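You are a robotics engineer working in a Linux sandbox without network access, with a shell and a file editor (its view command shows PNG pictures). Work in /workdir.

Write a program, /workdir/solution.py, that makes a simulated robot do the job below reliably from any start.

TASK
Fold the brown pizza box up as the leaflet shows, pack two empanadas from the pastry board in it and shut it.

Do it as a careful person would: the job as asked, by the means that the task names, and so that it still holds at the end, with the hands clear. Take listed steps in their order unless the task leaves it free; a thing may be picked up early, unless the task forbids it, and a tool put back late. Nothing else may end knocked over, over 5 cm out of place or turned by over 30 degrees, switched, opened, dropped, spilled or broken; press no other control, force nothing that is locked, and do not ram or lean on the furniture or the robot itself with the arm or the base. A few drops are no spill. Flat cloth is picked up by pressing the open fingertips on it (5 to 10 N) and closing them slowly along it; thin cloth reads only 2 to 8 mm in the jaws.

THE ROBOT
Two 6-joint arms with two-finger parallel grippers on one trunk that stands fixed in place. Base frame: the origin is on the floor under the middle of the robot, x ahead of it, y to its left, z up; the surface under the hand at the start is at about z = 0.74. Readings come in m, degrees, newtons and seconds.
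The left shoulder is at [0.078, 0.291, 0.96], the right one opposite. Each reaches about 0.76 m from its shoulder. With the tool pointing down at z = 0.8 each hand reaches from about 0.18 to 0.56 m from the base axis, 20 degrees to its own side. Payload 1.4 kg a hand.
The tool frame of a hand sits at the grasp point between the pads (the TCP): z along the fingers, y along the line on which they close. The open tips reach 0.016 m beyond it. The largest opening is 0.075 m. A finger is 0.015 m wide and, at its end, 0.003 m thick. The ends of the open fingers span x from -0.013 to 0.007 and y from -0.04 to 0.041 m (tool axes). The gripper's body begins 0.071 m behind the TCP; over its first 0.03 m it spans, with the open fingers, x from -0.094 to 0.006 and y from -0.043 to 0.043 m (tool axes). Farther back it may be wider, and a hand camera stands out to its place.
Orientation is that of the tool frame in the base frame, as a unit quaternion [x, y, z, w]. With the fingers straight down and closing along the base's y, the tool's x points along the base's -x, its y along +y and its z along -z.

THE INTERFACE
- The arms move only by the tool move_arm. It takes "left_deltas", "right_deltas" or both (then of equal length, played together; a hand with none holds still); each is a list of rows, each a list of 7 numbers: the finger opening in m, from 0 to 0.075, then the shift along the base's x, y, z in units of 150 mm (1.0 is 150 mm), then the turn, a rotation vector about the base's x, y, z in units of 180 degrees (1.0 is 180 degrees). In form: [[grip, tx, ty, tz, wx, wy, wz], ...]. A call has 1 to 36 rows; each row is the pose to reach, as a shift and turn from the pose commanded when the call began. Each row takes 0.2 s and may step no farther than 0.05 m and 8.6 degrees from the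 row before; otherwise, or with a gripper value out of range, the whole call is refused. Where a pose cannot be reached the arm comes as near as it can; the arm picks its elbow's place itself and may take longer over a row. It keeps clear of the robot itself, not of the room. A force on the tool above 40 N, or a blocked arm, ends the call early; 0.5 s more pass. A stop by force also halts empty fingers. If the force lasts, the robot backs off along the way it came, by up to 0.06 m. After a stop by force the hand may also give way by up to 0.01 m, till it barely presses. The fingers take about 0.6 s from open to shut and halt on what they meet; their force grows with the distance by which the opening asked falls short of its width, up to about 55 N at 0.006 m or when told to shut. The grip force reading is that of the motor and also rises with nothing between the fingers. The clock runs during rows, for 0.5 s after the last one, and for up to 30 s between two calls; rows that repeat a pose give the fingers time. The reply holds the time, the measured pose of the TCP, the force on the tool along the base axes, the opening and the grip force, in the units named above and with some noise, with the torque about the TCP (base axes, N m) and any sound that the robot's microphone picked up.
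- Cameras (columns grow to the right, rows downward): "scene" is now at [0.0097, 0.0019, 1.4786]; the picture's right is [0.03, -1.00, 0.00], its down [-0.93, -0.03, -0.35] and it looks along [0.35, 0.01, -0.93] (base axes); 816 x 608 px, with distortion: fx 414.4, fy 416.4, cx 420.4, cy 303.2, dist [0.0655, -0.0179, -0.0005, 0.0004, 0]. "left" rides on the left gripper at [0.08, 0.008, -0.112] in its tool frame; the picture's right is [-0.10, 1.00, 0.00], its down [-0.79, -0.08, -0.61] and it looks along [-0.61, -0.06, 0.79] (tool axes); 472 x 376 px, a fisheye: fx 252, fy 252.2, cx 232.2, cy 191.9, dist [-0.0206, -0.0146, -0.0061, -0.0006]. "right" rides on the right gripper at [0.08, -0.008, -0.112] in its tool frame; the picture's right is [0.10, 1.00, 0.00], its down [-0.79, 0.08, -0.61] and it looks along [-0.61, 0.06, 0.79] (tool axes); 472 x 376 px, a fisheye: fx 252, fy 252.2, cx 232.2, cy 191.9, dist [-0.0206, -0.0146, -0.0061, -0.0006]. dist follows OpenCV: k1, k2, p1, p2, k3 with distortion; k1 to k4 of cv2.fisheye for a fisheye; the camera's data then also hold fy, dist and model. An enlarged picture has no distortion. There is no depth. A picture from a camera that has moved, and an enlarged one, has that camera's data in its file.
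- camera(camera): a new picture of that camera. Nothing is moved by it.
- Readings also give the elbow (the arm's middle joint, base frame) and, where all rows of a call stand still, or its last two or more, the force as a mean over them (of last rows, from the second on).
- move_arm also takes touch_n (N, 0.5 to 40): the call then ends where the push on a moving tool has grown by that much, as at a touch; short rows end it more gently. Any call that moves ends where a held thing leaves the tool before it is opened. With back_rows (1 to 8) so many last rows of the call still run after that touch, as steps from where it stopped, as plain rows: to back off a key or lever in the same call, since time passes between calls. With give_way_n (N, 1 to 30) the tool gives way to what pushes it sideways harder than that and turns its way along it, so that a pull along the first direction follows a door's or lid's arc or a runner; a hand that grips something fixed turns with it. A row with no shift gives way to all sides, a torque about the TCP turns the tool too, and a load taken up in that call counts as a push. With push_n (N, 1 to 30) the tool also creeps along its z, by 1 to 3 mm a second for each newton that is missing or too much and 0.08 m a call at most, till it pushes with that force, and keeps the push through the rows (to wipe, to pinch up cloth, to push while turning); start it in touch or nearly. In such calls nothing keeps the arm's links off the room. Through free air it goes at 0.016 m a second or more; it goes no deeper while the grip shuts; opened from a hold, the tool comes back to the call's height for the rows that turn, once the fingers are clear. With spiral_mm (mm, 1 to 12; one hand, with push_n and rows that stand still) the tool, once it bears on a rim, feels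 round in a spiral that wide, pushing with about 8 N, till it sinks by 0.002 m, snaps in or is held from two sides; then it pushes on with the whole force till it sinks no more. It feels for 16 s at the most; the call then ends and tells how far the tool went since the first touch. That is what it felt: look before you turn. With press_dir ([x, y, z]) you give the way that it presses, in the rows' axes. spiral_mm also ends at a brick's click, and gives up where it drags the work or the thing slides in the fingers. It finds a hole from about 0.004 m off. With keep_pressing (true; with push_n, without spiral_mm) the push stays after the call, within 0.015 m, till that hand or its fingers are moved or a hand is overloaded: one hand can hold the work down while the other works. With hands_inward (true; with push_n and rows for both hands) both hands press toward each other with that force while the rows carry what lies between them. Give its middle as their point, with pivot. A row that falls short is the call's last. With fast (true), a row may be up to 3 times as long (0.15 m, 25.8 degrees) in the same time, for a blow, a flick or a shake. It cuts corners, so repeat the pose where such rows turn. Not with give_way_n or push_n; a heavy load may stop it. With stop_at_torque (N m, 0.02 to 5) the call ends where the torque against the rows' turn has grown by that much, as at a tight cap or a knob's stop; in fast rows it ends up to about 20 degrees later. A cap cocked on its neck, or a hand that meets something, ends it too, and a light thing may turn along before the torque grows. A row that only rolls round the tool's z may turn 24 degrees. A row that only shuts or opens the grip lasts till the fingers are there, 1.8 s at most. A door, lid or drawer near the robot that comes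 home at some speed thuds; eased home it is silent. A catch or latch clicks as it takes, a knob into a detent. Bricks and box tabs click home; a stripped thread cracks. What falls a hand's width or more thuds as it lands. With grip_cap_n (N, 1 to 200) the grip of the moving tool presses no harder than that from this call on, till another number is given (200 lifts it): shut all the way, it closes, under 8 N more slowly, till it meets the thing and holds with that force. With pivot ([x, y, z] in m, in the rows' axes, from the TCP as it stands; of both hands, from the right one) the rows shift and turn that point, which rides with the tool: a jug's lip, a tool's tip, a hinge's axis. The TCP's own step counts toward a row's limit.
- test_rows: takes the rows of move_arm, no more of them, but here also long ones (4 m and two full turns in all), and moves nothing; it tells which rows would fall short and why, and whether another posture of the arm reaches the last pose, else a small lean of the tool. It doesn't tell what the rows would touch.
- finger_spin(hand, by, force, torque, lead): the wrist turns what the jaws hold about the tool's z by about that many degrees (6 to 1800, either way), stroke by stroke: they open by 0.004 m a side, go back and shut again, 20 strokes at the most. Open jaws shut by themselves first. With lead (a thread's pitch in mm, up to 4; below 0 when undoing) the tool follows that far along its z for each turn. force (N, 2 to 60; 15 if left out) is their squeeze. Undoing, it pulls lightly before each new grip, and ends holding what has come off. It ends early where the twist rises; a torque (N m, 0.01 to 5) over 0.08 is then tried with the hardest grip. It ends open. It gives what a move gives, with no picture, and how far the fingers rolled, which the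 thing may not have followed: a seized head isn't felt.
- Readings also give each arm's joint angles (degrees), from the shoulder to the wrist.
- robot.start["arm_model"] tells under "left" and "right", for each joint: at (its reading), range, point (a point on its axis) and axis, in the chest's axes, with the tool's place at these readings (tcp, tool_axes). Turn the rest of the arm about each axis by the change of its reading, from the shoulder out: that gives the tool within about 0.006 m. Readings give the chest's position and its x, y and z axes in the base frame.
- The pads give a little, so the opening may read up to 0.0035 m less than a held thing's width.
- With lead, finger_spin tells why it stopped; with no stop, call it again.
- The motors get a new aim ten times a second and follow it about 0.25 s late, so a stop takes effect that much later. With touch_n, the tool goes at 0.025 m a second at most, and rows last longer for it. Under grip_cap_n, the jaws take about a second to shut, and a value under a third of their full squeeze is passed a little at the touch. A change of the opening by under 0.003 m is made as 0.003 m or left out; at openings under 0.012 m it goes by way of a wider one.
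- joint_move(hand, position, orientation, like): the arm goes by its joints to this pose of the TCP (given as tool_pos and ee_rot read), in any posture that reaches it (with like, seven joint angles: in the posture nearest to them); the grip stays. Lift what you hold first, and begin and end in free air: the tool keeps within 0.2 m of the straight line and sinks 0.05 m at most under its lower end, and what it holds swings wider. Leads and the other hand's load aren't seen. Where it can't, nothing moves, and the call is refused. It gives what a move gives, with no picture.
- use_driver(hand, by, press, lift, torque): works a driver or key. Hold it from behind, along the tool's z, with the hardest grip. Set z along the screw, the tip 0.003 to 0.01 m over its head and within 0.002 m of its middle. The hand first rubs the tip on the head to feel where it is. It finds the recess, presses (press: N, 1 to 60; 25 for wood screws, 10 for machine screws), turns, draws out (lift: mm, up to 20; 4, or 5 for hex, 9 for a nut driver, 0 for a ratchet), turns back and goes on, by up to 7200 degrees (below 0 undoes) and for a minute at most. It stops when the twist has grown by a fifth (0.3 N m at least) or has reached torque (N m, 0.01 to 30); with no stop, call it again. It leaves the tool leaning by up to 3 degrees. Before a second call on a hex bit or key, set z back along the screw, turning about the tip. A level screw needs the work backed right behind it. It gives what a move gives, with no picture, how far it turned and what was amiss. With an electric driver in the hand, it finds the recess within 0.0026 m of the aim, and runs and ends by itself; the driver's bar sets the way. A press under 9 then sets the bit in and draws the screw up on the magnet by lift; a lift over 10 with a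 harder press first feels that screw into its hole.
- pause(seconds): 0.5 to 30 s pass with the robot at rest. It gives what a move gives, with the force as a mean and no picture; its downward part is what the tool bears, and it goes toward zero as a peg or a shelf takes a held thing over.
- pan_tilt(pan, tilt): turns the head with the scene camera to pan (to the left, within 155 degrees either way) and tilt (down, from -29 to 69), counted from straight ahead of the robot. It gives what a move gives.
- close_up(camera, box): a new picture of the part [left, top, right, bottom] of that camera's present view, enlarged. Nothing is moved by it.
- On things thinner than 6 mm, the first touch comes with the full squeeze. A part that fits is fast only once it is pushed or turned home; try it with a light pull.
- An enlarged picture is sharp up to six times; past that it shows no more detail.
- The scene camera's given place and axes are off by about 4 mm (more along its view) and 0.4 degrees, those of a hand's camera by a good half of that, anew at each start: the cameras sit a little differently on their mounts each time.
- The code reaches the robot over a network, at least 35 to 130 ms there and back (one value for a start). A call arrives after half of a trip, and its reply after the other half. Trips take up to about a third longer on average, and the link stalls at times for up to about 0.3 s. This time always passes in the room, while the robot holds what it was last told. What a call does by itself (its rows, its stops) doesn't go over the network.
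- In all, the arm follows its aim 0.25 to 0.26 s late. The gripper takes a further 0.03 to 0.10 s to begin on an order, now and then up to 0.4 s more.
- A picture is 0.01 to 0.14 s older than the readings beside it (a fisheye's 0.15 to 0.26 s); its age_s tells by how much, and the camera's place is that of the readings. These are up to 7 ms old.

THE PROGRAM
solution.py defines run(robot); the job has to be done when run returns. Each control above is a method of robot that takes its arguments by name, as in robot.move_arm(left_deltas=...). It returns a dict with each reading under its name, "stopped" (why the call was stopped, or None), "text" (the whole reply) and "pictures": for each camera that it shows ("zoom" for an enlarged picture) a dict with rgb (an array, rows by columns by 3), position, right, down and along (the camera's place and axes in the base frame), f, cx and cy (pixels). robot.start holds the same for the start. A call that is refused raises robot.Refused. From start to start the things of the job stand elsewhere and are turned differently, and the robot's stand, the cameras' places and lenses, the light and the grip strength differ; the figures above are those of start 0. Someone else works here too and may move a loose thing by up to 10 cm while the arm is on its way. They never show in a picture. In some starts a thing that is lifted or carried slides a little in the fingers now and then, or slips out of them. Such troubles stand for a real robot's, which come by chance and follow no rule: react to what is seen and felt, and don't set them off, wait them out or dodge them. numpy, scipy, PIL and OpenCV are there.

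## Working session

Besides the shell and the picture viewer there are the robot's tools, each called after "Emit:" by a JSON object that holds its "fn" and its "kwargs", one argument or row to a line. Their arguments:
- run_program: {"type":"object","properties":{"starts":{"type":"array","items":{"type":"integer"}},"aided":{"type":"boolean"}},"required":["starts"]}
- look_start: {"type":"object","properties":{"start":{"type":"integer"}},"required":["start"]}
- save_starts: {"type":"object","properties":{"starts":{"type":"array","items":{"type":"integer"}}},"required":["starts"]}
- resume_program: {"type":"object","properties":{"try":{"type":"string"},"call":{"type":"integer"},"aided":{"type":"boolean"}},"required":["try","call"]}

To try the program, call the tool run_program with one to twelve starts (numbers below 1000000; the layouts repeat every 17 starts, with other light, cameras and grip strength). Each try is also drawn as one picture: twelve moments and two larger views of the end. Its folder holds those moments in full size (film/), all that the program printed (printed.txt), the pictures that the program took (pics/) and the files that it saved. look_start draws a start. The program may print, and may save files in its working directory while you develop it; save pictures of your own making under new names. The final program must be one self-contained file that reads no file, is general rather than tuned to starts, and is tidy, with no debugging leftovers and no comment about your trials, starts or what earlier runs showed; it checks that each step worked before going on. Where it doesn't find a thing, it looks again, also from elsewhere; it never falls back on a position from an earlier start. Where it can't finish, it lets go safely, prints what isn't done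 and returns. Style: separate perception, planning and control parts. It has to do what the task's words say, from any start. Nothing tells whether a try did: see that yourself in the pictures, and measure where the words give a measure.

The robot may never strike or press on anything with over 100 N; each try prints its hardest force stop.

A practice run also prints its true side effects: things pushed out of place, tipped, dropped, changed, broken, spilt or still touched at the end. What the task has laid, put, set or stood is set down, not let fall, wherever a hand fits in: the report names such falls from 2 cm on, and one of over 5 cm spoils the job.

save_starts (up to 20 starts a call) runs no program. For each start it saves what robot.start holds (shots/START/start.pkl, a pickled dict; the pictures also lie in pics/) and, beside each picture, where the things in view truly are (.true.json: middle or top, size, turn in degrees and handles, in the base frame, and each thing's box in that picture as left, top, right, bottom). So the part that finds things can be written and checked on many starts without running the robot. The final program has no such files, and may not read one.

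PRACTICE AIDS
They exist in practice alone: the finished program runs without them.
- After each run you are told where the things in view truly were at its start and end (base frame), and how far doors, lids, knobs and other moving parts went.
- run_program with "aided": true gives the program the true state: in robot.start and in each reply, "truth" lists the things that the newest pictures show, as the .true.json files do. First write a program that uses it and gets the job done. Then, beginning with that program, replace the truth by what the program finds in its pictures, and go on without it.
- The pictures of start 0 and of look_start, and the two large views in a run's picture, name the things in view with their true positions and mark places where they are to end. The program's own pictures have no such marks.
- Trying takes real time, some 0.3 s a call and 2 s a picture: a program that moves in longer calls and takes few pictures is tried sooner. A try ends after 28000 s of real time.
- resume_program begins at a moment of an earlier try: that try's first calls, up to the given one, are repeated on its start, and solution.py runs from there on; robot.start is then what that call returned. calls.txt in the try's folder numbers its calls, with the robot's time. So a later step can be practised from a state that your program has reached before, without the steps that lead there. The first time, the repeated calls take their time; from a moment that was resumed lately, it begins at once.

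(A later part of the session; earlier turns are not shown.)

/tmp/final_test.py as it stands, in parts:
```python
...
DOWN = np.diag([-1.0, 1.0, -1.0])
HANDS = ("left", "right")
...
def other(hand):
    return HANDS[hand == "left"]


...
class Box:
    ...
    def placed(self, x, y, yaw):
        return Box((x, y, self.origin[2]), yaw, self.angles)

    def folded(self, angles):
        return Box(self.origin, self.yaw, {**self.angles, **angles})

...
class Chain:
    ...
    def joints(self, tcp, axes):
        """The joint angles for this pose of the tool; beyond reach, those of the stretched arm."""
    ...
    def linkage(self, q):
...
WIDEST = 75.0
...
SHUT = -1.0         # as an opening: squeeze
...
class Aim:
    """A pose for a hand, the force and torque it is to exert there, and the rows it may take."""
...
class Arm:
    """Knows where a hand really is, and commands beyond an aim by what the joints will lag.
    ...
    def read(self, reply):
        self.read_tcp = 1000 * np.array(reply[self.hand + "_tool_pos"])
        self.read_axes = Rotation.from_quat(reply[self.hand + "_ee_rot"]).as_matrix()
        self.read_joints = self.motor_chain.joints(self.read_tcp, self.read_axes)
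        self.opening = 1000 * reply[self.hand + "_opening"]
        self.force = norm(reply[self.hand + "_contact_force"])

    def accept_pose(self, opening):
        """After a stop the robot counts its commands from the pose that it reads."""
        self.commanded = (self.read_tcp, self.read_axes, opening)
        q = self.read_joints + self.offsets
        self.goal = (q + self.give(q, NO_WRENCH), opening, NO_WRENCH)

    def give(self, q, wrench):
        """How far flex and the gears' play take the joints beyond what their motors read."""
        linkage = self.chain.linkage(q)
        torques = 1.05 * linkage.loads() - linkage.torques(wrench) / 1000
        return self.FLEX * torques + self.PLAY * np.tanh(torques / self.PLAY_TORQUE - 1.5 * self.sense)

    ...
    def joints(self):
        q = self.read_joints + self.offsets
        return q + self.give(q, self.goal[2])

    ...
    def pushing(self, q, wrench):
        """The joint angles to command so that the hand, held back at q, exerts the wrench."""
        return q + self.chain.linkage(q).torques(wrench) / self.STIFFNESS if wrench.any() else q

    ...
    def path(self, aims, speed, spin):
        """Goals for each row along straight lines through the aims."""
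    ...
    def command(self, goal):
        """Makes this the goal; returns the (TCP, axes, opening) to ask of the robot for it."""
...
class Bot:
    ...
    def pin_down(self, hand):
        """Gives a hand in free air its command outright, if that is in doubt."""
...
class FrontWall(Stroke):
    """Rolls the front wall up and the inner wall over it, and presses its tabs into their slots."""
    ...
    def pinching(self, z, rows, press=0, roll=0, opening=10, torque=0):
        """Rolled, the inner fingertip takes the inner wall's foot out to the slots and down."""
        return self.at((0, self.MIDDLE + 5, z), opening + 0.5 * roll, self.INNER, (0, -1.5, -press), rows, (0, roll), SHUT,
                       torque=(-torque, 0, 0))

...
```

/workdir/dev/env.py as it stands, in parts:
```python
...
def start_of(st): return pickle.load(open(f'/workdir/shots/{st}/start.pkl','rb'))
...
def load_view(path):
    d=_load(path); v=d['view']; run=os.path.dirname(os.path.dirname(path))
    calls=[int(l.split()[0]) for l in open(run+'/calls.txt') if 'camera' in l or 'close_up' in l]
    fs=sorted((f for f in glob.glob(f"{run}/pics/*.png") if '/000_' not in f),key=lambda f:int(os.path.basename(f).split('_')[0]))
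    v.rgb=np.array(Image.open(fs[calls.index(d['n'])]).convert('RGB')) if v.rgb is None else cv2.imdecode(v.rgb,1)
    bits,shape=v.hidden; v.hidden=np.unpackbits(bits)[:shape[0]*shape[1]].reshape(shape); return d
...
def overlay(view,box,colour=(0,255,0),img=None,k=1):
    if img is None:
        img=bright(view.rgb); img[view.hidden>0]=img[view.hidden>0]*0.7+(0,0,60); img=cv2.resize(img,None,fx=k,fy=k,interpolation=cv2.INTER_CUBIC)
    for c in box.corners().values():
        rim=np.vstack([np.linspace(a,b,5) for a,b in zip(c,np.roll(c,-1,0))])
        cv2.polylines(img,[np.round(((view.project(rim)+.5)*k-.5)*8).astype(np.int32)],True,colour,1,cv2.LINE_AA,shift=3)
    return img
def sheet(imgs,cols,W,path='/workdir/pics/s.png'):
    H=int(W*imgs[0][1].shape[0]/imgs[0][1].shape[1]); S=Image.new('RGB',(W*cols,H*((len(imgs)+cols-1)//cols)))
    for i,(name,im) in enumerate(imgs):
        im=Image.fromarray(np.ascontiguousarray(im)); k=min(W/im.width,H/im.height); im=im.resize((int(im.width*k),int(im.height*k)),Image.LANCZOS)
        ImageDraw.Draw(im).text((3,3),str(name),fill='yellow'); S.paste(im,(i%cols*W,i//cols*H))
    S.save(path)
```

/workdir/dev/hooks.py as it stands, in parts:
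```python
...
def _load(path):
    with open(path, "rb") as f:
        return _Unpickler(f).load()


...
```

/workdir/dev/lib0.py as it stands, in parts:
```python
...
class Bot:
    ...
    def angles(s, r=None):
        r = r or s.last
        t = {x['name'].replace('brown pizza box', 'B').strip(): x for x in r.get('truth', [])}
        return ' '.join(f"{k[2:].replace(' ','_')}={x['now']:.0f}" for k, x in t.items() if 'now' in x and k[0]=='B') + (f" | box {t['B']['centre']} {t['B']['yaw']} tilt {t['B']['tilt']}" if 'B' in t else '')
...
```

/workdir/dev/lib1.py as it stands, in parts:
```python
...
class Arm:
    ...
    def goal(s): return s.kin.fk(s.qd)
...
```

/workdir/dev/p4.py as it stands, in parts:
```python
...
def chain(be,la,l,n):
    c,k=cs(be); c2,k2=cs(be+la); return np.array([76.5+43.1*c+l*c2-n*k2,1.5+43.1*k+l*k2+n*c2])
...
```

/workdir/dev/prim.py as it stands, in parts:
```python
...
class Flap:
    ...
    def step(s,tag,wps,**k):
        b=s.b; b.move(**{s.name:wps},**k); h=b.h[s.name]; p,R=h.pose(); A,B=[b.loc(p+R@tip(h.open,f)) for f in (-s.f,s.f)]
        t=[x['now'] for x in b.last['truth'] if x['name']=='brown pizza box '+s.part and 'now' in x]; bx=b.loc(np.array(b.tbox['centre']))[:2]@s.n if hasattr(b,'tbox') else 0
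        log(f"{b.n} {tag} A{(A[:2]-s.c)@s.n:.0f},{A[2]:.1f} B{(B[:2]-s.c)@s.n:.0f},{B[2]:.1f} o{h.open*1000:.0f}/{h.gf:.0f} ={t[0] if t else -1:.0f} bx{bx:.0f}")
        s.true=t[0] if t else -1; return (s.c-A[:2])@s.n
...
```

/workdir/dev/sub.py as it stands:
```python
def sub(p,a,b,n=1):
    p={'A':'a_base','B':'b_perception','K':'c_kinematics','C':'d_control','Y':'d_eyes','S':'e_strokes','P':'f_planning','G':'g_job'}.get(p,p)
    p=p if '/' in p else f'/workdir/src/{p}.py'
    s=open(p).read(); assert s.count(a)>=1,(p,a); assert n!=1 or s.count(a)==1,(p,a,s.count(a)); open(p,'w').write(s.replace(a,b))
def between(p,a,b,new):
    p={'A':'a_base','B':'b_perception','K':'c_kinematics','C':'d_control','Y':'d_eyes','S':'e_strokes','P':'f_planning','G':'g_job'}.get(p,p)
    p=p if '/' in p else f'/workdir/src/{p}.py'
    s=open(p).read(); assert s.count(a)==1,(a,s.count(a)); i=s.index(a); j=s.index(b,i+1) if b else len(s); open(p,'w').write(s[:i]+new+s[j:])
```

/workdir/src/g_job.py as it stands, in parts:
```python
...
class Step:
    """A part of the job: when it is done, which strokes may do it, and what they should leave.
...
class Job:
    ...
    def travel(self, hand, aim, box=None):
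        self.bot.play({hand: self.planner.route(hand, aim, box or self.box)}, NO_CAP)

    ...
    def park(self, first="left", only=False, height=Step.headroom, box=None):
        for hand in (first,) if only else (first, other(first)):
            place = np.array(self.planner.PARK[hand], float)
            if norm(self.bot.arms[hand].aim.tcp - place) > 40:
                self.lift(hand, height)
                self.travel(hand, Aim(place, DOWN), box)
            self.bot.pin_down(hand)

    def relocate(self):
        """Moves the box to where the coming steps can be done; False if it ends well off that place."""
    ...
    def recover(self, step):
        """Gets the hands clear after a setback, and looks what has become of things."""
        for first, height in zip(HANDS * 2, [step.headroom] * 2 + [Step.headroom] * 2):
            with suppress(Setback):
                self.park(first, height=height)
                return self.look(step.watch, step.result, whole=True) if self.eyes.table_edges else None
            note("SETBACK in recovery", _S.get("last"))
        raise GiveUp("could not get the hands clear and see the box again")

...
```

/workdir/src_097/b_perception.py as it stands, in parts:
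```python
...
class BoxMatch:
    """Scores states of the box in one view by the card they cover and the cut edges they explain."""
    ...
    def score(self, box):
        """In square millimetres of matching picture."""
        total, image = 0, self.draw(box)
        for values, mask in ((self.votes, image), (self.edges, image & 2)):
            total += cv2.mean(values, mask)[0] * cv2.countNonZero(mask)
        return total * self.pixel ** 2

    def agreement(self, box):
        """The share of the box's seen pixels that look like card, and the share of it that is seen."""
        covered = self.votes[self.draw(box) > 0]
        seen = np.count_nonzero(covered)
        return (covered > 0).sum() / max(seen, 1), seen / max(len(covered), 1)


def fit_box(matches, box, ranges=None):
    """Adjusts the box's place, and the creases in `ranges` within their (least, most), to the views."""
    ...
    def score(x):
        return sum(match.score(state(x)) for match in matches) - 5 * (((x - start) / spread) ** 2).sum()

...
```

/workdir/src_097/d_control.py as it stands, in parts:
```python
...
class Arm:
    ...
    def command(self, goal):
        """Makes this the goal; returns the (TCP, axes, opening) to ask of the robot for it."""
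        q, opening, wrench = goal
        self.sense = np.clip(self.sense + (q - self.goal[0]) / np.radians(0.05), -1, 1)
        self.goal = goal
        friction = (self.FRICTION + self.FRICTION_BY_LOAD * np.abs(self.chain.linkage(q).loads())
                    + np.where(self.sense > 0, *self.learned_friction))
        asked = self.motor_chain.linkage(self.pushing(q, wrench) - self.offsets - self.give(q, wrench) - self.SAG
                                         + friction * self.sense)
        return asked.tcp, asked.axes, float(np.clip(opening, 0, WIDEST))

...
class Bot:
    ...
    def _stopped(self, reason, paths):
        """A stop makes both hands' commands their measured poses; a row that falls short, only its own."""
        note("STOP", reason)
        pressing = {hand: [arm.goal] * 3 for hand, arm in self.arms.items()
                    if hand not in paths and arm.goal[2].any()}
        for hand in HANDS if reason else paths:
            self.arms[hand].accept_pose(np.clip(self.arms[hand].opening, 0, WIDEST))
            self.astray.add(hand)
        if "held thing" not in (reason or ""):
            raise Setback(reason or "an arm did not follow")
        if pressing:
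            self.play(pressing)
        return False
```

View /workdir/runs/098_start83/film.png

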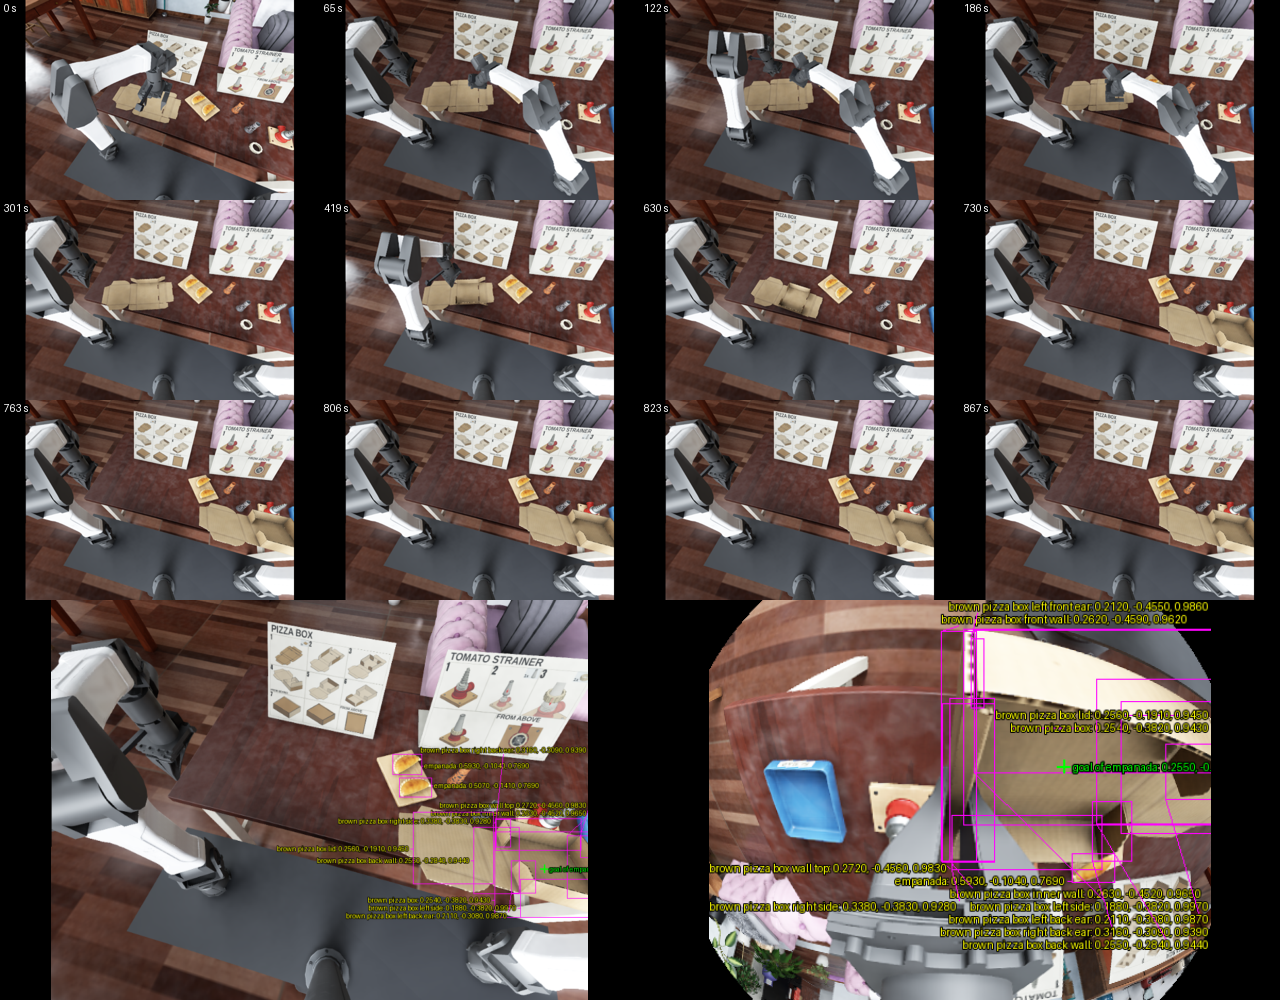

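```bash
cd /workdir; cat > /tmp/a.py <<'E'
exec(open('/workdir/dev/env.py').read())
job,S=_load('/workdir/runs/098_start83/ck_459.pkl'); arm=job.bot.arms['right']
print(np.degrees(arm.motor_chain.limits).T, np.degrees(arm.offsets), np.degrees(arm.learned_friction), arm.chain.lengths)
st=start_of(15); print(st['arm_model']['right']['range'],st['arm_model']['right']['at'], np.degrees(Arm('right',st).read_joints))
b=job.box.placed(396.7,121.5,-15.4)
s=FrontWall('right',b,180,(-25,0),0)
for name,a in [('r%d'%r,s.pinching(16,3,p,r,torque=30*52)) for r,p in ((13,18),(17,22),(21,24),(21,18),(21,12),(21,6))]+[('free',s.pinching(16,3,24*t,21,torque=30*52*t)) for t in (0.66,0.33,0)]+[('first',s.pinching(16,3,6,21,torque=900))]:
    q=arm.chain.joints(a.tcp,a.axes); tcp,axes,_=arm.command((q,-1,a.wrench))
    print(name,np.degrees(q),np.degrees(arm.pushing(q,a.wrench)),np.degrees(arm.motor_chain.joints(tcp,axes)),tcp)
E
python3 /tmp/a.py; grep "GLANCE RIGHT" runs/098_start83/log.txt | tail -1
```

```text
[[-148.   -88.     8.   -74.2  -88.  -118. ]
 [ 173.   118.   161.2  101.8   88.   118. ]] [-0.4 -0.7  0.2 -2.1 -0.1  3.2] [[ 0.1 -0.4  0.4 -0.2 -0.  -0.3]
 [-0.1  0.3 -0.7  0.5  0.1  0. ]] [19.990497742677658, 263.9840525486341, 252.22129172613484, 74.02595865274282]
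[[-148.0, 173.0], [-88.0, 118.0], [0.0, 0.0], [2.0, 175.0], [-88.0, 88.0], [2.0, 178.0], [-118.0, 118.0]] [-24.87, 7.5, 0.0, 104.04, 69.82, 90.22, -23.89] [-24.9   7.4  90.4  83.5  -0.2  23.8]
r13 [ 52.6  61.5  45.4  75.1 -27.9 -65.6] [ 52.4  68.6  49.6  83.2 -27.3 -62.2] [ 53.4  70.5  49.   84.5 -28.5 -65.7] [319.  -25.8 712.6]
r17 [ 53.1  66.9  35.3  83.8 -29.4 -66.3] [ 52.9  75.3  40.   89.4 -27.1 -63.4] [ 53.9  77.5  39.6  92.1 -28.3 -66.9] [313.5 -25.9 701.9]
r21 [ 53.6  74.5  21.2  94.5 -30.7 -67.1] [ 53.3  83.5  25.9  97.4 -27.3 -64.7] [ 54.3  85.8  25.5 100.1 -28.3 -68.2] [315.8 -17.  691.4]
r21 [ 53.6  74.5  21.2  94.5 -30.7 -67.1] [ 53.3  81.5  25.1  99.3 -29.1 -64.2] [ 54.3  83.6  24.4 102.  -30.3 -67.8] [326.5 -12.3 714.1]
r21 [ 53.6  74.5  21.2  94.5 -30.7 -67.1] [ 53.3  79.6  24.2 101.1 -30.8 -63.8] [ 54.3  81.5  23.4 103.9 -32.1 -67.3] [334.9  -9.7 735.5]
r21 [ 53.6  74.5  21.2  94.5 -30.7 -67.1] [ 53.3  77.7  23.4 103.  -32.6 -63.3] [ 54.3  79.4  22.5 105.8 -33.9 -66.9] [342.6  -8.  757.2]
free [ 53.6  74.5  21.2  94.5 -30.7 -67.1] [ 53.3  80.5  24.4  97.1 -28.6 -65.4] [ 54.3  82.4  23.6  99.8 -29.8 -69. ] [334.9   2.3 717.3]
free [ 53.6  74.5  21.2  94.5 -30.7 -67.1] [ 53.3  77.6  22.9  96.8 -29.9 -66. ] [ 54.3  79.3  22.   99.5 -31.2 -69.9] [350.9  18.2 742.8]
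free [ 53.6  74.5  21.2  94.5 -30.7 -67.1] [ 53.3  74.7  21.5  96.5 -31.2 -66.7] [ 54.3  76.2  20.5  99.2 -32.5 -71.1] [365.7  32.9 770.3]
first [ 53.6  74.5  21.2  94.5 -30.7 -67.1] [ 53.3  77.2  22.9  99.5 -31.3 -64.9] [ 54.3  78.9  22.  102.2 -32.6 -68.5] [349.1   8.4 752.2]
484 660s GLANCE RIGHT [393.2 123.4 -15. ]  err[1.2 4.4 0. ]
```

```bash
cd /workdir; python3 - <<'E'
exec(open('/workdir/dev/sub.py').read())
sub('C','''        asked = self.motor_chain.linkage(self.pushing(q, wrench) - self.offsets - self.give(q, wrench) - self.SAG
                                         + friction * self.sense)
''','''        q = self.pushing(q, wrench) - self.offsets - self.give(q, wrench) - self.SAG + friction * self.sense
        q[3:] = np.clip(q[3:], *(self.motor_chain.limits[3:] + [0.005, -0.005]).T)
        asked = self.motor_chain.linkage(q)
''')
sub('C','''        for hand in HANDS if reason else paths:
            self.arms[hand].accept_pose(np.clip(self.arms[hand].opening, 0, WIDEST))
            self.astray.add(hand)
        if "held thing" not in (reason or ""):
''','''        slipped = "held thing" in (reason or "")
        for hand in HANDS if reason else paths:
            arm = self.arms[hand]
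            wanted, opening = arm.goal[1], np.clip(arm.opening, 0, WIDEST)
            arm.accept_pose(opening if slipped else SHUT if wanted == SHUT else max(wanted, opening))
            self.astray.add(hand)
        if not slipped:
''')
sub('G','''                self.travel(hand, Aim(place, DOWN), box)
            self.bot.pin_down(hand)
''','''                self.travel(hand, Aim(place, DOWN), box)
        for hand in hands:
            self.bot.pin_down(hand)
''')
sub('G','''        for hand in (first,) if only else (first, other(first)):
''','''        hands = (first,) if only else (first, other(first))
        for hand in hands:
''')
sub('G','''        for first, height in zip(HANDS * 2, [step.headroom] * 2 + [Step.headroom] * 2):
''','''        working = step.chosen[0].hand if step.chosen else "left"
        for height, first in itertools.product((step.headroom, Step.headroom), (working, other(working))):
''')
E
awk '/STEP pack/{p=1} /STEP shut/{p=0} p' runs/098_start78/log.txt | sed 's/[A-Z]*=[0-9]* //g' | cut -c1-190; grep -h "Fetch r\|Place r" runs/098*/log.txt runs/096*/log.txt runs/084*/log.txt | grep -v "o7[45]\|o5[567]" | sed 's/.*\(Fetch\|Place\).* o\([0-9]*\) .*/\1\2/' | tr '\n' ' ' | sed 's/Fetch//g; s/Place\([0-9]*\)/P\1;/g'
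```

```text
874 1189s STEP pack two empanadas box [390.2  94.6  -9.6] TRUE |387,92,-8
874 1189s strokes (Fetch(right, 274, [  1.7 -23.9]),)
877 1193s empanadas [(([ 260. , -202.5]), (754.0), 92)] TRUE [(([ 257., -207.,  769.]), 95), (([ 348., -188.,  769.]), 107)]
879 1195s    Fetch r tip [ -77.6 -313.8   54.7] goal [ -79 -315   53] F [0 0 0] R4 o75  |387,92,-8
887 1200s    Fetch r tip [ -79.5 -314.    17.9] goal [ -79 -315   17] F [0 0 0] R3 o75  |387,92,-8
893 1206s    Fetch r tip [ -79.7 -314.4   16.2] goal [ -79 -315   17] F [0 0 0] R4 o45  |387,92,-8
895 1208s    Fetch r tip [ -79.4 -314.8   69. ] goal [ -79 -315   71] F [0 0 0] R5 o45  |387,92,-8
897 1212s    Fetch r tip [30.8  4.1 64.3] goal [32  5 71] F [0 0 0] R13 o45  |387,92,-8
898 1212s GLANCE RIGHT [388.4  90.1  -9.4]  err[ 1.4 -1.9 -1.4]
900 1214s    Place r tip [29.1 -0.6  4.5] goal [32  5 11] F [0 0 0] R4 o45  |387,92,-8
906 1220s    Place r tip [32.   7.   6.6] goal [32  5  6] F [0 0 0] R4 o56  |387,92,-8
908 1222s    Place r tip [34.4  7.4 76.9] goal [32  5 74] F [0 0 0] R4 o56  |387,92,-8
911 1227s LOOK [390.2  94.4  -9.6]  err[ 3.2  2.4 -1.6]
912 1227s empanadas [(([ 349. , -188.5]), (754.0), 106), (([420.3,  89. ]), (743.0), 82)] TRUE [(([418.,  86., 758.]), 84), (([ 348., -188.,  769.]), 107)]
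912 1227s STEP pack two empanadas box [390.2  94.4  -9.6] TRUE |387,92,-8
912 1227s strokes (Fetch(right, 106, [-6.6 23.1]),)
915 1233s empanadas [(([ 348. , -190.5]), (754.0), 108)] TRUE [(([418.,  86., 758.]), 84), (([ 348., -188.,  769.]), 107)]
917 1235s    Fetch r tip [   7.7 -285.9   55.6] goal [   6 -288   53] F [0 0 0] R4 o75  |387,92,-8
923 1238s    Fetch r tip [   6.1 -288.1   17.6] goal [   6 -288   17] F [0 0 0] R3 o75  |387,92,-8
925 1243s    Fetch r tip [   6.7 -288.    16.4] goal [   6 -288   17] F [0 0 0] R4 o45  |387,92,-8
927 1245s    Fetch r tip [   7.8 -288.1   71.2] goal [   6 -288   71] F [0 0 0] R5 o45  |387,92,-8
929 1253s STOP stopped in row 33 (right hand): the held thing left the tool; the commanded pose is now the measured one
929 1253s    Fetch r tip [-30.7   7.7  73.6] goal [-31   8  74] F [0 0 0] R1 o34  |387,92,-8
929 1253s SETBACK pack two empanadas the empanada slipped
929 1253s PIN left [0. 0. 0.]
932 1259s PIN right [-1.1  1.2 -2.1]
934 1260s LOOK [389.9  94.3  -9.5]  err[ 2.9  2.3 -1.5]
935 1260s empanadas [(([363.5, 102.2]), (743.0), 250), (([420.3,  89. ]), (743.0), 82)] TRUE [(([418.,  86., 758.]), 84), (([362., 102., 758.]), 73)]
43 43 43 P43; 43 43 43 P43; 45 45 45 P45; 45 45 45 P45; 45 45 45 P45; 37 0 0 0 45 40 40 P40; 44 44 44 P44; 46 26 45 45 45 P45; 45 45 45 P44; 42 42 42 P43; 45 45 45 P45; 45 45 34 45 45 45 P45; 43 43 43 P43; 45 45 45 P45; 44 44 44 P44; 44 44 44 P44; 43 43 43 P43; 45 40 40 P40; 43 43 43 P43; 45 45 45 P45; 45 15 43 43 43 P43; 49 44 44 P44; 44 44 44 P44; 45 45 45 P45; 44 44 44 P44; 45 45 45 P45; 44 44 44 P44; 42 10 44 44 44 P44; 45 41 41 P41; 45 45 45 P45; 45 24 45 45 45 P45; 44 44 44 P44; 43 43 43 P43; P52; P52; 45 43 43 P43; P52; P52; 45 45 45 P45; P54; P54; 45 45 45 P45; P54; P54; 45 45 45 P45; P54; P54; 46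 42 42 P42; P51; P51; 45 45 45 P45; P54; P54; 45 45 45 P45; P54; P54; 36 12 0 33 0 11 44 17 45 45 45 P45; P54; P54; 45 45 45 P45; P49; P49; 45 45 45 P45; P54; P54; 44 44 44 P44; P53; P53; 45 45 45 P45; P54; P54; 43 43 43 P43; P52; P52; 45 45 45 P45; P54; P54; 45 41 39 P39; P48; P48; 45 45 19 44 44 44 P44; P53; P53; 
```

```bash
cd /workdir; grep -n "class BoxMatch" -A112 src/b_perception.py; cat > /tmp/a.py <<'E'
exec(open('/workdir/dev/env.py').read())
d=load_view('/workdir/runs/098_start78/views/989.pkl'); v,b=d['view'],d['box']
m=BoxMatch(v,b); ims=[]
for s in (b,b.folded(d['guess'])):
    f=fit_box([m],s,d['watch']); print(f.place,{k:round(f.angles[k]) for k in d['guess']},m.score(f),m.agreement(f), m.score(s)); ims.append(('',overlay(v,f)))
t=b.folded({'back wall':87,'lid':95,'flap':84}); t=fit_box([m],t); print(m.score(t),m.agreement(t))
sheet(ims,2,600)
E
python3 /tmp/a.py
```

```text
128:class BoxMatch:
129-    """Scores states of the box in one view by the card they cover and the cut edges they explain."""
130-
131-    def __init__(self, view, box):
132-        self.view = view
133-        self.pixel = norm(box.origin - view.origin) / view.focal[0]
134-        self.line = max(1, int(round(2 / self.pixel)))
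135-        colour, seen = tan(view.rgb), view.hidden == 0
136-        inside = seen & (cv2.erode(self.draw(box), disc(4)) > 0)
137-        self.card_tan = view.card_tan or (np.median(colour[inside]) if inside.sum() > 200 else np.percentile(colour, 93))
138-        self.votes = card_votes(colour, self.card_tan, seen)
139-        light = log_colours(view.rgb, 0.6)[1]
140-        slope = np.hypot(cv2.Sobel(light, -1, 1, 0), cv2.Sobel(light, -1, 0, 1)) / (8 * self.pixel)
141-        self.edges = (cv2.GaussianBlur(np.minimum(slope / 0.15, 1), (0, 0), 0.7 / self.pixel) - 0.3) * seen
142-        self.edges = self.edges.astype(np.float32)
143-
144-    def draw(self, box):
145-        """1 where the box shows a face, 3 where it shows a free edge."""
146-        image = np.zeros(self.view.hidden.shape, np.uint8)
147-        corners, frames = box.corners(), box.frames()
148-        depth = {name: norm(c.mean(0) - self.view.origin) - 1.5 * c[:, 2].mean() for name, c in corners.items()}
149-        for name in sorted(corners, key=depth.get, reverse=True):
150-            rim = corners[name]
151-            if self.view.fisheye:
152-                rim = (rim[:, None] + (np.roll(rim, -1, 0) - rim)[:, None] * np.arange(4)[:, None] / 4).reshape(-1, 3)
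153-            across = frames[name][0][:, 2] * CARD / 2
154-            pixels = np.round(self.view.project([rim, rim + across, rim - across]) * 8).astype(np.int32)
155-            cv2.fillConvexPoly(image, cv2.convexHull(pixels[1:].reshape(-1, 2)), 1, shift=3)
156-            if name.split()[-1] in ("side", "ear", "wing", "flap") or name == "inner wall":
157-                free = np.roll(pixels[0], -(4 if self.view.fisheye else 1), 0)
158-                cv2.polylines(image, [free[:len(free) - 3 * self.view.fisheye]], False, 3, self.line, shift=3)
159-        return image
160-
161-    def score(self, box):
162-        """In square millimetres of matching picture."""
163-        total, image = 0, self.draw(box)
164-        for values, mask in ((self.votes, image), (self.edges, image & 2)):
165-            total += cv2.mean(values, mask)[0] * cv2.countNonZero(mask)
166-        return total * self.pixel ** 2
167-
168-    def agreement(self, box):
169-        """The share of the box's seen pixels that look like card, and the share of it that is seen."""
170-        covered = self.votes[self.draw(box) > 0]
171-        seen = np.count_nonzero(covered)
172-        return (covered > 0).sum() / max(seen, 1), seen / max(len(covered), 1)
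173-
174-
175-def fit_box(matches, box, ranges=None):
176-    """Adjusts the box's place, and the creases in `ranges` within their (least, most), to the views."""
177-    ranges = ranges or {}
178-    names = list(ranges)
179-    start = np.r_[box.place, [np.clip(box.angles[name], *ranges[name]) for name in names]]
180-    low, high = np.array([(-np.inf, np.inf)] * 3 + [ranges[name] for name in names], float).T
181-    spread = np.r_[10, 10, 5, (high - low)[3:] / 4]
182-
183-    def state(x):
184-        return box.placed(*x[:3]).folded(dict(zip(names, x[3:])))
185-
186-    def score(x):
187-        return sum(match.score(state(x)) for match in matches) - 5 * (((x - start) / spread) ** 2).sum()
188-
189-    def climb(x, value, moves):
190-        for move in moves:
191-            for sign in (1, -1):
192-                while True:
193-                    trial = np.clip(x + sign * move, low, high)
194-                    gain = score(trial) - value
195-                    if gain <= 0:
196-                        break
197-                    x, value = trial, value + gain
198-        return x, value
199-
200-    units = np.diag(np.r_[1, 1, 0.4, np.full(len(names), 2.0)])
201-    swings = [units[2] + np.radians(0.4) * 100 * np.r_[box.axes[:2, 0], np.zeros(len(start) - 2)]]
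202-    swings += [units[3 + i] - units[3 + names.index(PANELS[name].parent)]
203-               for i, name in enumerate(names) if PANELS[name].parent in names]
204-    moves = np.vstack([units, swings])
205-    x, value = start, score(start)
206-    for scale in (4, 2, 1, 1, 0.5, 0.25):
207-        x, value = climb(x, value, scale * moves)
208-        for i in range(3, len(x)) if scale in (4, 2) else ():
209-            for angle in np.arange(low[i], high[i], 5):
210-                trial = np.where(np.arange(len(x)) == i, angle, x)
211-                x, value = max((x, value), (trial, score(trial)), key=lambda pair: pair[1])
212-    return state(x)
213-
214-
215-def outline_samples(box, nearest, step):
216-    """Points on the flat blank's edge, with their outward normals, that have the table beside them."""
217-    points, normals = [], []
218-    for run in OUTLINE:
219-        for a, b in zip(np.array(run[:-1]), np.array(run[1:])):
220-            length = norm(b - a)
221-            along = (b - a) / length
222-            for d in np.arange(2 + step / 2, length - 2, step) if length > 7 else ():
223-                for sign in (1, -1):
224-                    points.append([*(a + d * along) * [sign, 1], CARD])
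225-                    normals.append([sign * along[1], -along[0], 0])
226-    points, normals = box.point(points), np.array(normals) @ box.axes.T
227-    beside_table = points[:, 0] + 10 * normals[:, 0] > nearest
228-    return points[beside_table], normals[beside_table]
229-
230-
231-def sight_blank(view, box, nearest):
232-    """The rigid motion that puts the view's camera right, judged by the flat blank's outline.
233-
234-    Returns its rotation and shift, and the number of outline samples that agree with it.
235-    """
236-    (points, normals), middle = outline_samples(box, nearest, 4), box.point((0, 60, CARD))
237-    image = np.sqrt(cv2.GaussianBlur(view.rgb[..., 1].astype(np.float32), (0, 0), 0.7) + 4)
238-    hidden = view.hidden.astype(np.float32)
239-
240-    def corrected(x):
[462.   70.5 -30.7] {'back wall': 26, 'lid': 0, 'flap': 49} 19546.04218405606 (np.float64(0.634688990454458), np.float64(1.0)) 1321.0876181536073
[388.5  88.1  -8.4] {'back wall': 90, 'lid': 15, 'flap': 87} 28035.188137800033 (np.float64(0.9300189111177466), np.float64(1.0)) 24427.346389696802
26743.31907048909 (np.float64(0.9492385228223074), np.float64(1.0))
```

View /workdir/pics/s.png

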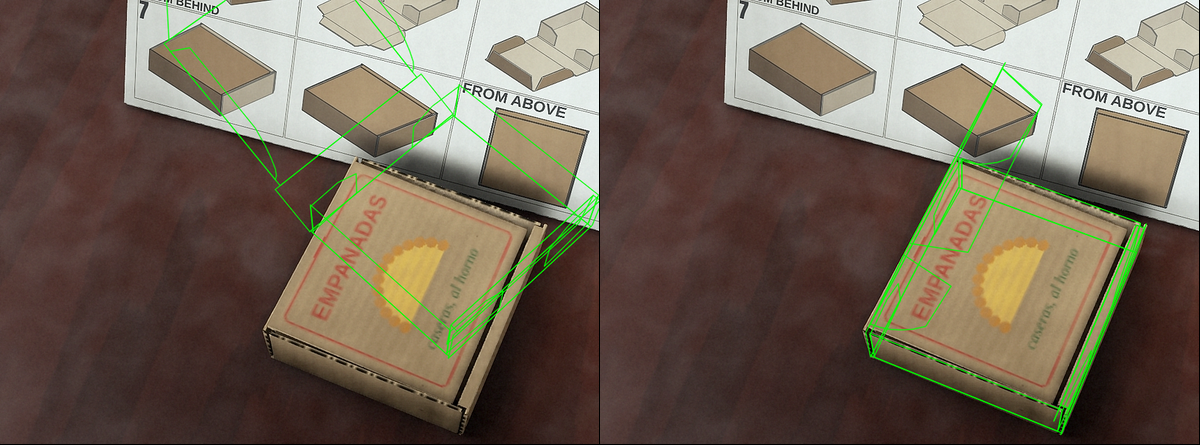

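```bash
cd /workdir; cat > /tmp/a.py <<'E'
exec(open('/workdir/dev/env.py').read())
import re
for f in sorted(glob.glob('/workdir/runs/098*/log.txt')):
    L=open(f).read().split('\n'); out=[]
    for i,l in enumerate(L):
        if 'strokes (Curl' in l:
            panel=re.search(r"lid's (.*) up",next(x for x in L[i::-1] if 'STEP' in x))[1]
            n=int(next(x for x in L[i:] if 'GLANCE' in x).split()[0])
            d=load_view(os.path.dirname(f)+f'/views/{n:03d}.pkl'); b=d['box']
            fit=fit_box([BoxMatch(d['view'],b)],b,{panel:(0,100)})
            out.append(f"{panel[:2]} {b.angles[panel]:.0f}>{fit.angles[panel]:.0f}/{d['truth'][panel]:.0f}"+'!'*int(abs(fit.angles[panel]-d['truth'][panel])>4))
    print(f[18:25],*out,sep='  ')
E
python3 /tmp/a.py
```

```text
start70  fa 45>24/19!  fa 44>28/26  fa 54>51/49  ne 22>25/21  ne 38>41/38  fl 18>24/20  fl 32>35/32
start72  fa 20>28/24!  fa 48>34/31  ne 16>14/16  ne 33>38/33!  fl 18>16/18  fl 31>24/33!
start73  fa 20>26/22!  fa 30>34/31  ne 22>30/22!  ne 35>38/36  fl 16>10/18!  fl 29>36/30!
start74  fa 16>20/19  fa 23>28/26  fa 49>37/37  ne 22>30/21!  ne 34>38/35  fl 14>14/16  fl 25>32/29  fl 43>45/44
start76  fa 17>26/20!  fa 28>36/29!  fa 80>80/77  ne 19>26/20!  ne 30>32/30  fl 28>22/28!
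start78  fa 13>20/17  fa 18>26/23  fa 18>28/26  fa 48>37/32!  ne 20>20/20  ne 34>35/35  fl 17>20/19  fl 32>28/30
start79  fa 16>21/18  fa 28>32/30  ne 21>22/21  ne 38>42/39  fl 17>18/18  fl 31>37/32!
start80  fa 14>18/17  fa 18>23/24  fa 46>35/34  ne 20>22/20  ne 37>36/37  fl 14>20/14!  fl 23>27/26  fl 32>36/36
start82  fa 46>26/22  fa 56>54/48!  ne 20>29/21!  ne 34>40/34!  fl 17>30/19!  fl 31>26/32!
start83
start84  fa 36>28/26  fa 48>40/35!  ne 20>24/21  ne 34>36/34  fl 19>26/19!  fl 35>40/34!
start85  fa 13>20/18  fa 18>30/25!  fa 23>34/30  fa 48>40/35!  ne 16>21/16!  ne 28>31/28  fl 16>16/19  fl 24>28/29
```

```bash
cd /workdir; for s in 80 85 72 74; do echo == $s; grep "relocation\| drag \|LOOK\|lost\|STOP" runs/098_start$s/log.txt | awk '$1<110' | cut -c1-170 | head -22; done
```

```text
== 80
6 4s LOOK [333.8 184.5  -5.7]  err[0.8 1.5 0.3]
7 4s relocation (Drag(left, 90, [ 0. 15.]), Drag(right, 270, [  0. -15.])) [370. 180.  25.] spare 1 serves 14 of 21
12 46s LOOK [334.2 184.2  -5.8]  err[1.2 1.2 0.2]
16 51s    drag [370. 180.  25.] [378.9 185.7  32.6] -2 -3 |346,173,8
18 53s    drag [362.4 175.2  18.6] [365.2 178.9  23. ] -4 -4 |343,173,5
20 55s    drag [367.6 176.8  21.2] [384.2 171.6   4.8] -3 -5 |340,170,4
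31 71s lost ((0.9864656770827878), (1.0)) [-29.   -8.5 -21.1]
33 71s LOOK [341.  171.4   3.9]  err[ 1.   1.4 -0.1]
34 71s relocation (Drag(left, 90, [ 0. 15.]), Drag(right, 270, [  0. -15.])) [370. 180.  25.] spare 1 serves 14 of 21
39 110s LOOK [341.2 171.2   3.9]  err[ 1.2  1.2 -0.1]
43 115s    drag [370. 180.  25.] [380.6 184.1  32.3] -3 -3 |351,170,12
45 118s    drag [361.  176.5  18.8] [366.9 177.9  20.6] -4 -4 |339,175,5
47 120s    drag [365.  178.8  23.5] [367.6 179.2  24.4] -2 -3 |339,174,7
54 131s lost ((0.9875153404412869), (0.9985676908280505)) [-36.2  -6.2 -19.7]
56 131s LOOK [333.8 174.    5.3]  err[0.8 1.  0.3]
57 131s relocation (Drag(left, 90, [ 0. 15.]), Drag(right, 270, [  0. -15.])) [370. 180.  25.] spare 1 serves 14 of 21
62 171s LOOK [334.1 174.    5.3]  err[1.1 1.  0.3]
66 176s    drag [370. 180.  25.] [380.9 185.8  32.4] -2 -3 |347,172,12
68 178s    drag [360.7 175.1  18.7] [365.8 177.3  21.8] -4 -4 |337,176,6
70 180s    drag [365.7 178.1  22.4] [379.3 191.1  32.1] -3 1 |336,176,6
79 194s lost ((0.9871750865915686), (0.9989868919403357)) [-33.5  -3.  -19. ]
81 194s LOOK [336.5 177.    6. ]  err[0.5 1.  0. ]
== 85
8 8s LOOK [266.5 148.9 -39. ]  err[5.5 7.9 0. ]
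9 8s relocation (Drag(left, 135, [ 0. 15.]), Drag(right, 270, [ 15. -15.])) [355. 210.  15.] spare 1 serves 7 of 21
14 47s LOOK [266.2 148.7 -39.2]  err[ 5.2  7.7 -0.2]
18 53s    drag [355. 210.  15.] [371.8 210.6  28.5] -1 -12 |324,174,-7
20 56s    drag [340.7 209.5   8.2] [367.5 209.   18. ] -2 -10 |306,192,-18
22 58s    drag [338.  210.4   8.2] [359.9 211.1  14.2] -2 -9 |303,195,-19
31 70s lost ((0.9884710282028303), (0.9332445325568428)) [-47.   -6.8 -34.4]
33 70s LOOK [307.8 202.9 -19.4]  err[ 4.8  7.9 -0.4]
34 70s relocation (Drag(left, 90, [ 0. 15.]), Drag(right, 270, [  0. -15.])) [355. 210.  15.] spare 1 serves 7 of 21
39 112s LOOK [308.8 203.1 -19.4]  err[ 5.8  8.1 -0.4]
43 117s    drag [355. 210.  15.] [368.  213.7  26.2] 2 -13 |320,195,-6
45 119s    drag [344.  206.9   8.2] [346.4 208.9  12.5] 1 -5 |312,198,-10
47 121s    drag [352.9 208.3  11.3] [352.5 210.   10.5] 2 -8 |319,199,-11
56 135s lost ((0.9878861231309712), (0.9825100498810851)) [-29.3  -3.3 -26. ]
58 135s LOOK [325.4 206.5 -10.9]  err[4.4 7.5 0.1]
59 135s relocation (Drag(left, 90, [ 0. 15.]), Drag(right, 270, [  0. -15.])) [355. 210.  15.] spare 1 serves 7 of 21
64 176s LOOK [325.9 206.3 -10.9]  err[4.9 7.3 0.1]
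68 181s    drag [355. 210.  15.] [372.  208.1  29.4] 2 -9 |321,197,-2
70 183s    drag [340.5 211.6   8.2] [336.  210.7   7.3] 1 -4 |309,208,-10
72 185s    drag [358.9 210.8  15.8] [374.  211.4  26. ] 1 -12 |317,206,-7
81 199s lost ((0.9878146075782397), (0.9797751872137076)) [-33.4   3.9 -22. ]
83 199s LOOK [321.8 214.   -7. ]  err[4.8 8.  0. ]
== 72
8 5s LOOK [278.8  16.9 -12.9]  err[ 4.8 -0.1  0.1]
9 5s relocation (Drag(left, 90, [ 0. 15.]), Drag(right, 270, [  0. -15.])) [355.  60.   5.] spare 1 serves 14 of 21
14 28s LOOK [279.3  16.9 -12.9]  err[ 5.3 -0.1  0.1]
18 33s    drag [355.  60.   5.] [373.9  69.5  15.5] -1 -6 |332,50,-3
20 35s STOP stopped in row 10 (right hand): the force on the tool passed its limit at 40 N (the readings are from after the stop); the commanded pose is now the measured 
31 49s lost ((0.9842929320970518), (0.9991789546095041)) [53.5 31.8  7.8]
33 49s LOOK [332.9  48.4  -5.1]  err[ 4.9 -0.6 -0.1]
34 49s relocation (Drag(left, 90, [ 0. 15.]), Drag(right, 270, [  0. -15.])) [355.  60.   5.] spare 1 serves 14 of 21
39 74s LOOK [333.2  48.4  -5.1]  err[ 5.2 -0.6 -0.1]
43 78s    drag [355.  60.   5.] [365.6  61.5  10.7] 0 -6 |344,55,1
45 80s    drag [346.   58.8   0.2] [343.9  57.7  -1.8] -1 -2 |334,56,-4
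47 82s    drag [356.8  60.9   6.7] [373.5  62.6  16.2] 0 -6 |337,56,-2
56 94s LOOK [342.2  55.5  -1.8]  err[ 5.2 -0.5  0.2]
57 94s relocation (Drag(left, 90, [ 0. 15.]), Drag(right, 270, [  0. -15.])) [355.  60.   5.] spare 1 serves 14 of 21
62 118s LOOK [342.5  55.5  -1.9]  err[ 5.5 -0.5  0.1]
66 122s    drag [355.  60.   5.] [366.4  61.2  11.4] 1 -6 |344,57,2
68 125s    drag [345.3  59.   -0.4] [342.5  57.9  -1.9] -1 -3 |336,58,-3
70 127s    drag [357.4  60.9   6.2] [374.1  62.1  15. ] 1 -6 |341,58,0
79 139s LOOK [346.5  57.8  -0.2]  err[ 5.5 -0.2 -0.2]
== 74
6 3s LOOK [464.5 103.8 -33.9]  err[ -8.5 -10.2   0.1]
7 3s relocation (Drag(left, 90, [ 0. 15.]), Drag(right, 270, [  0. -15.])) [460. 120.  15.] spare 1 serves 7 of 21
12 24s LOOK [464.5 103.2 -34.1]  err[ -8.5 -10.8  -0.1]
16 30s    drag [460. 120.  15.] [453.2 120.4  16.4] -2 0 |462,129,0
18 32s    drag [465.8 119.6  13.8] [469.5 120.9  14.3] -3 -2 |477,130,-2
20 33s    drag [456.9 118.9  14.6] [455.4 121.1  16. ] -1 0 |464,129,-1
27 44s LOOK [456.3 118.7  -0.6]  err[ -7.7 -10.3   0.4]
28 44s relocation (Drag(left, 90, [ 0. 15.]), Drag(right, 270, [  0. -15.])) [460. 120.  15.] spare 1 serves 7 of 21
33 64s LOOK [456.3 118.9  -0.6]  err[ -7.7 -10.1   0.4]
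37 68s    drag [460. 120.  15.] [454.3 119.9  17.9] -1 0 |458,131,11
39 70s    drag [464.8 120.1  12.5] [475.3 125.    9.3] -4 -1 |469,133,8
41 73s    drag [451.1 115.9  17.7] [445.6 117.1  20.6] -1 2 |444,126,15
48 83s LOOK [435.6 116.1  14.8]  err[-8.4 -9.9 -0.2]
49 83s relocation (Drag(left, 90, [ 0. 15.]), Drag(right, 270, [  0. -15.])) [445. 120.  25.] spare 1 serves 7 of 21
54 103s LOOK [435.6 116.3  14.7]  err[-8.4 -9.7 -0.3]
58 108s    drag [445. 120.  25.] [458.4 122.1  34.9] -1 8 |442,128,21
60 110s    drag [433.6 118.2  18.2] [434.  119.2  16.5] -3 1 |427,130,9
62 112s    drag [444.7 119.1  26.4] [456.3 121.3  35. ] -1 7 |428,126,16
69 123s lost ((0.990374182181494), (1.0)) [-25.6  -4.4  -8.9]
71 123s LOOK [419.5 115.5  16.1]  err[ -7.5 -10.5   0.1]
```

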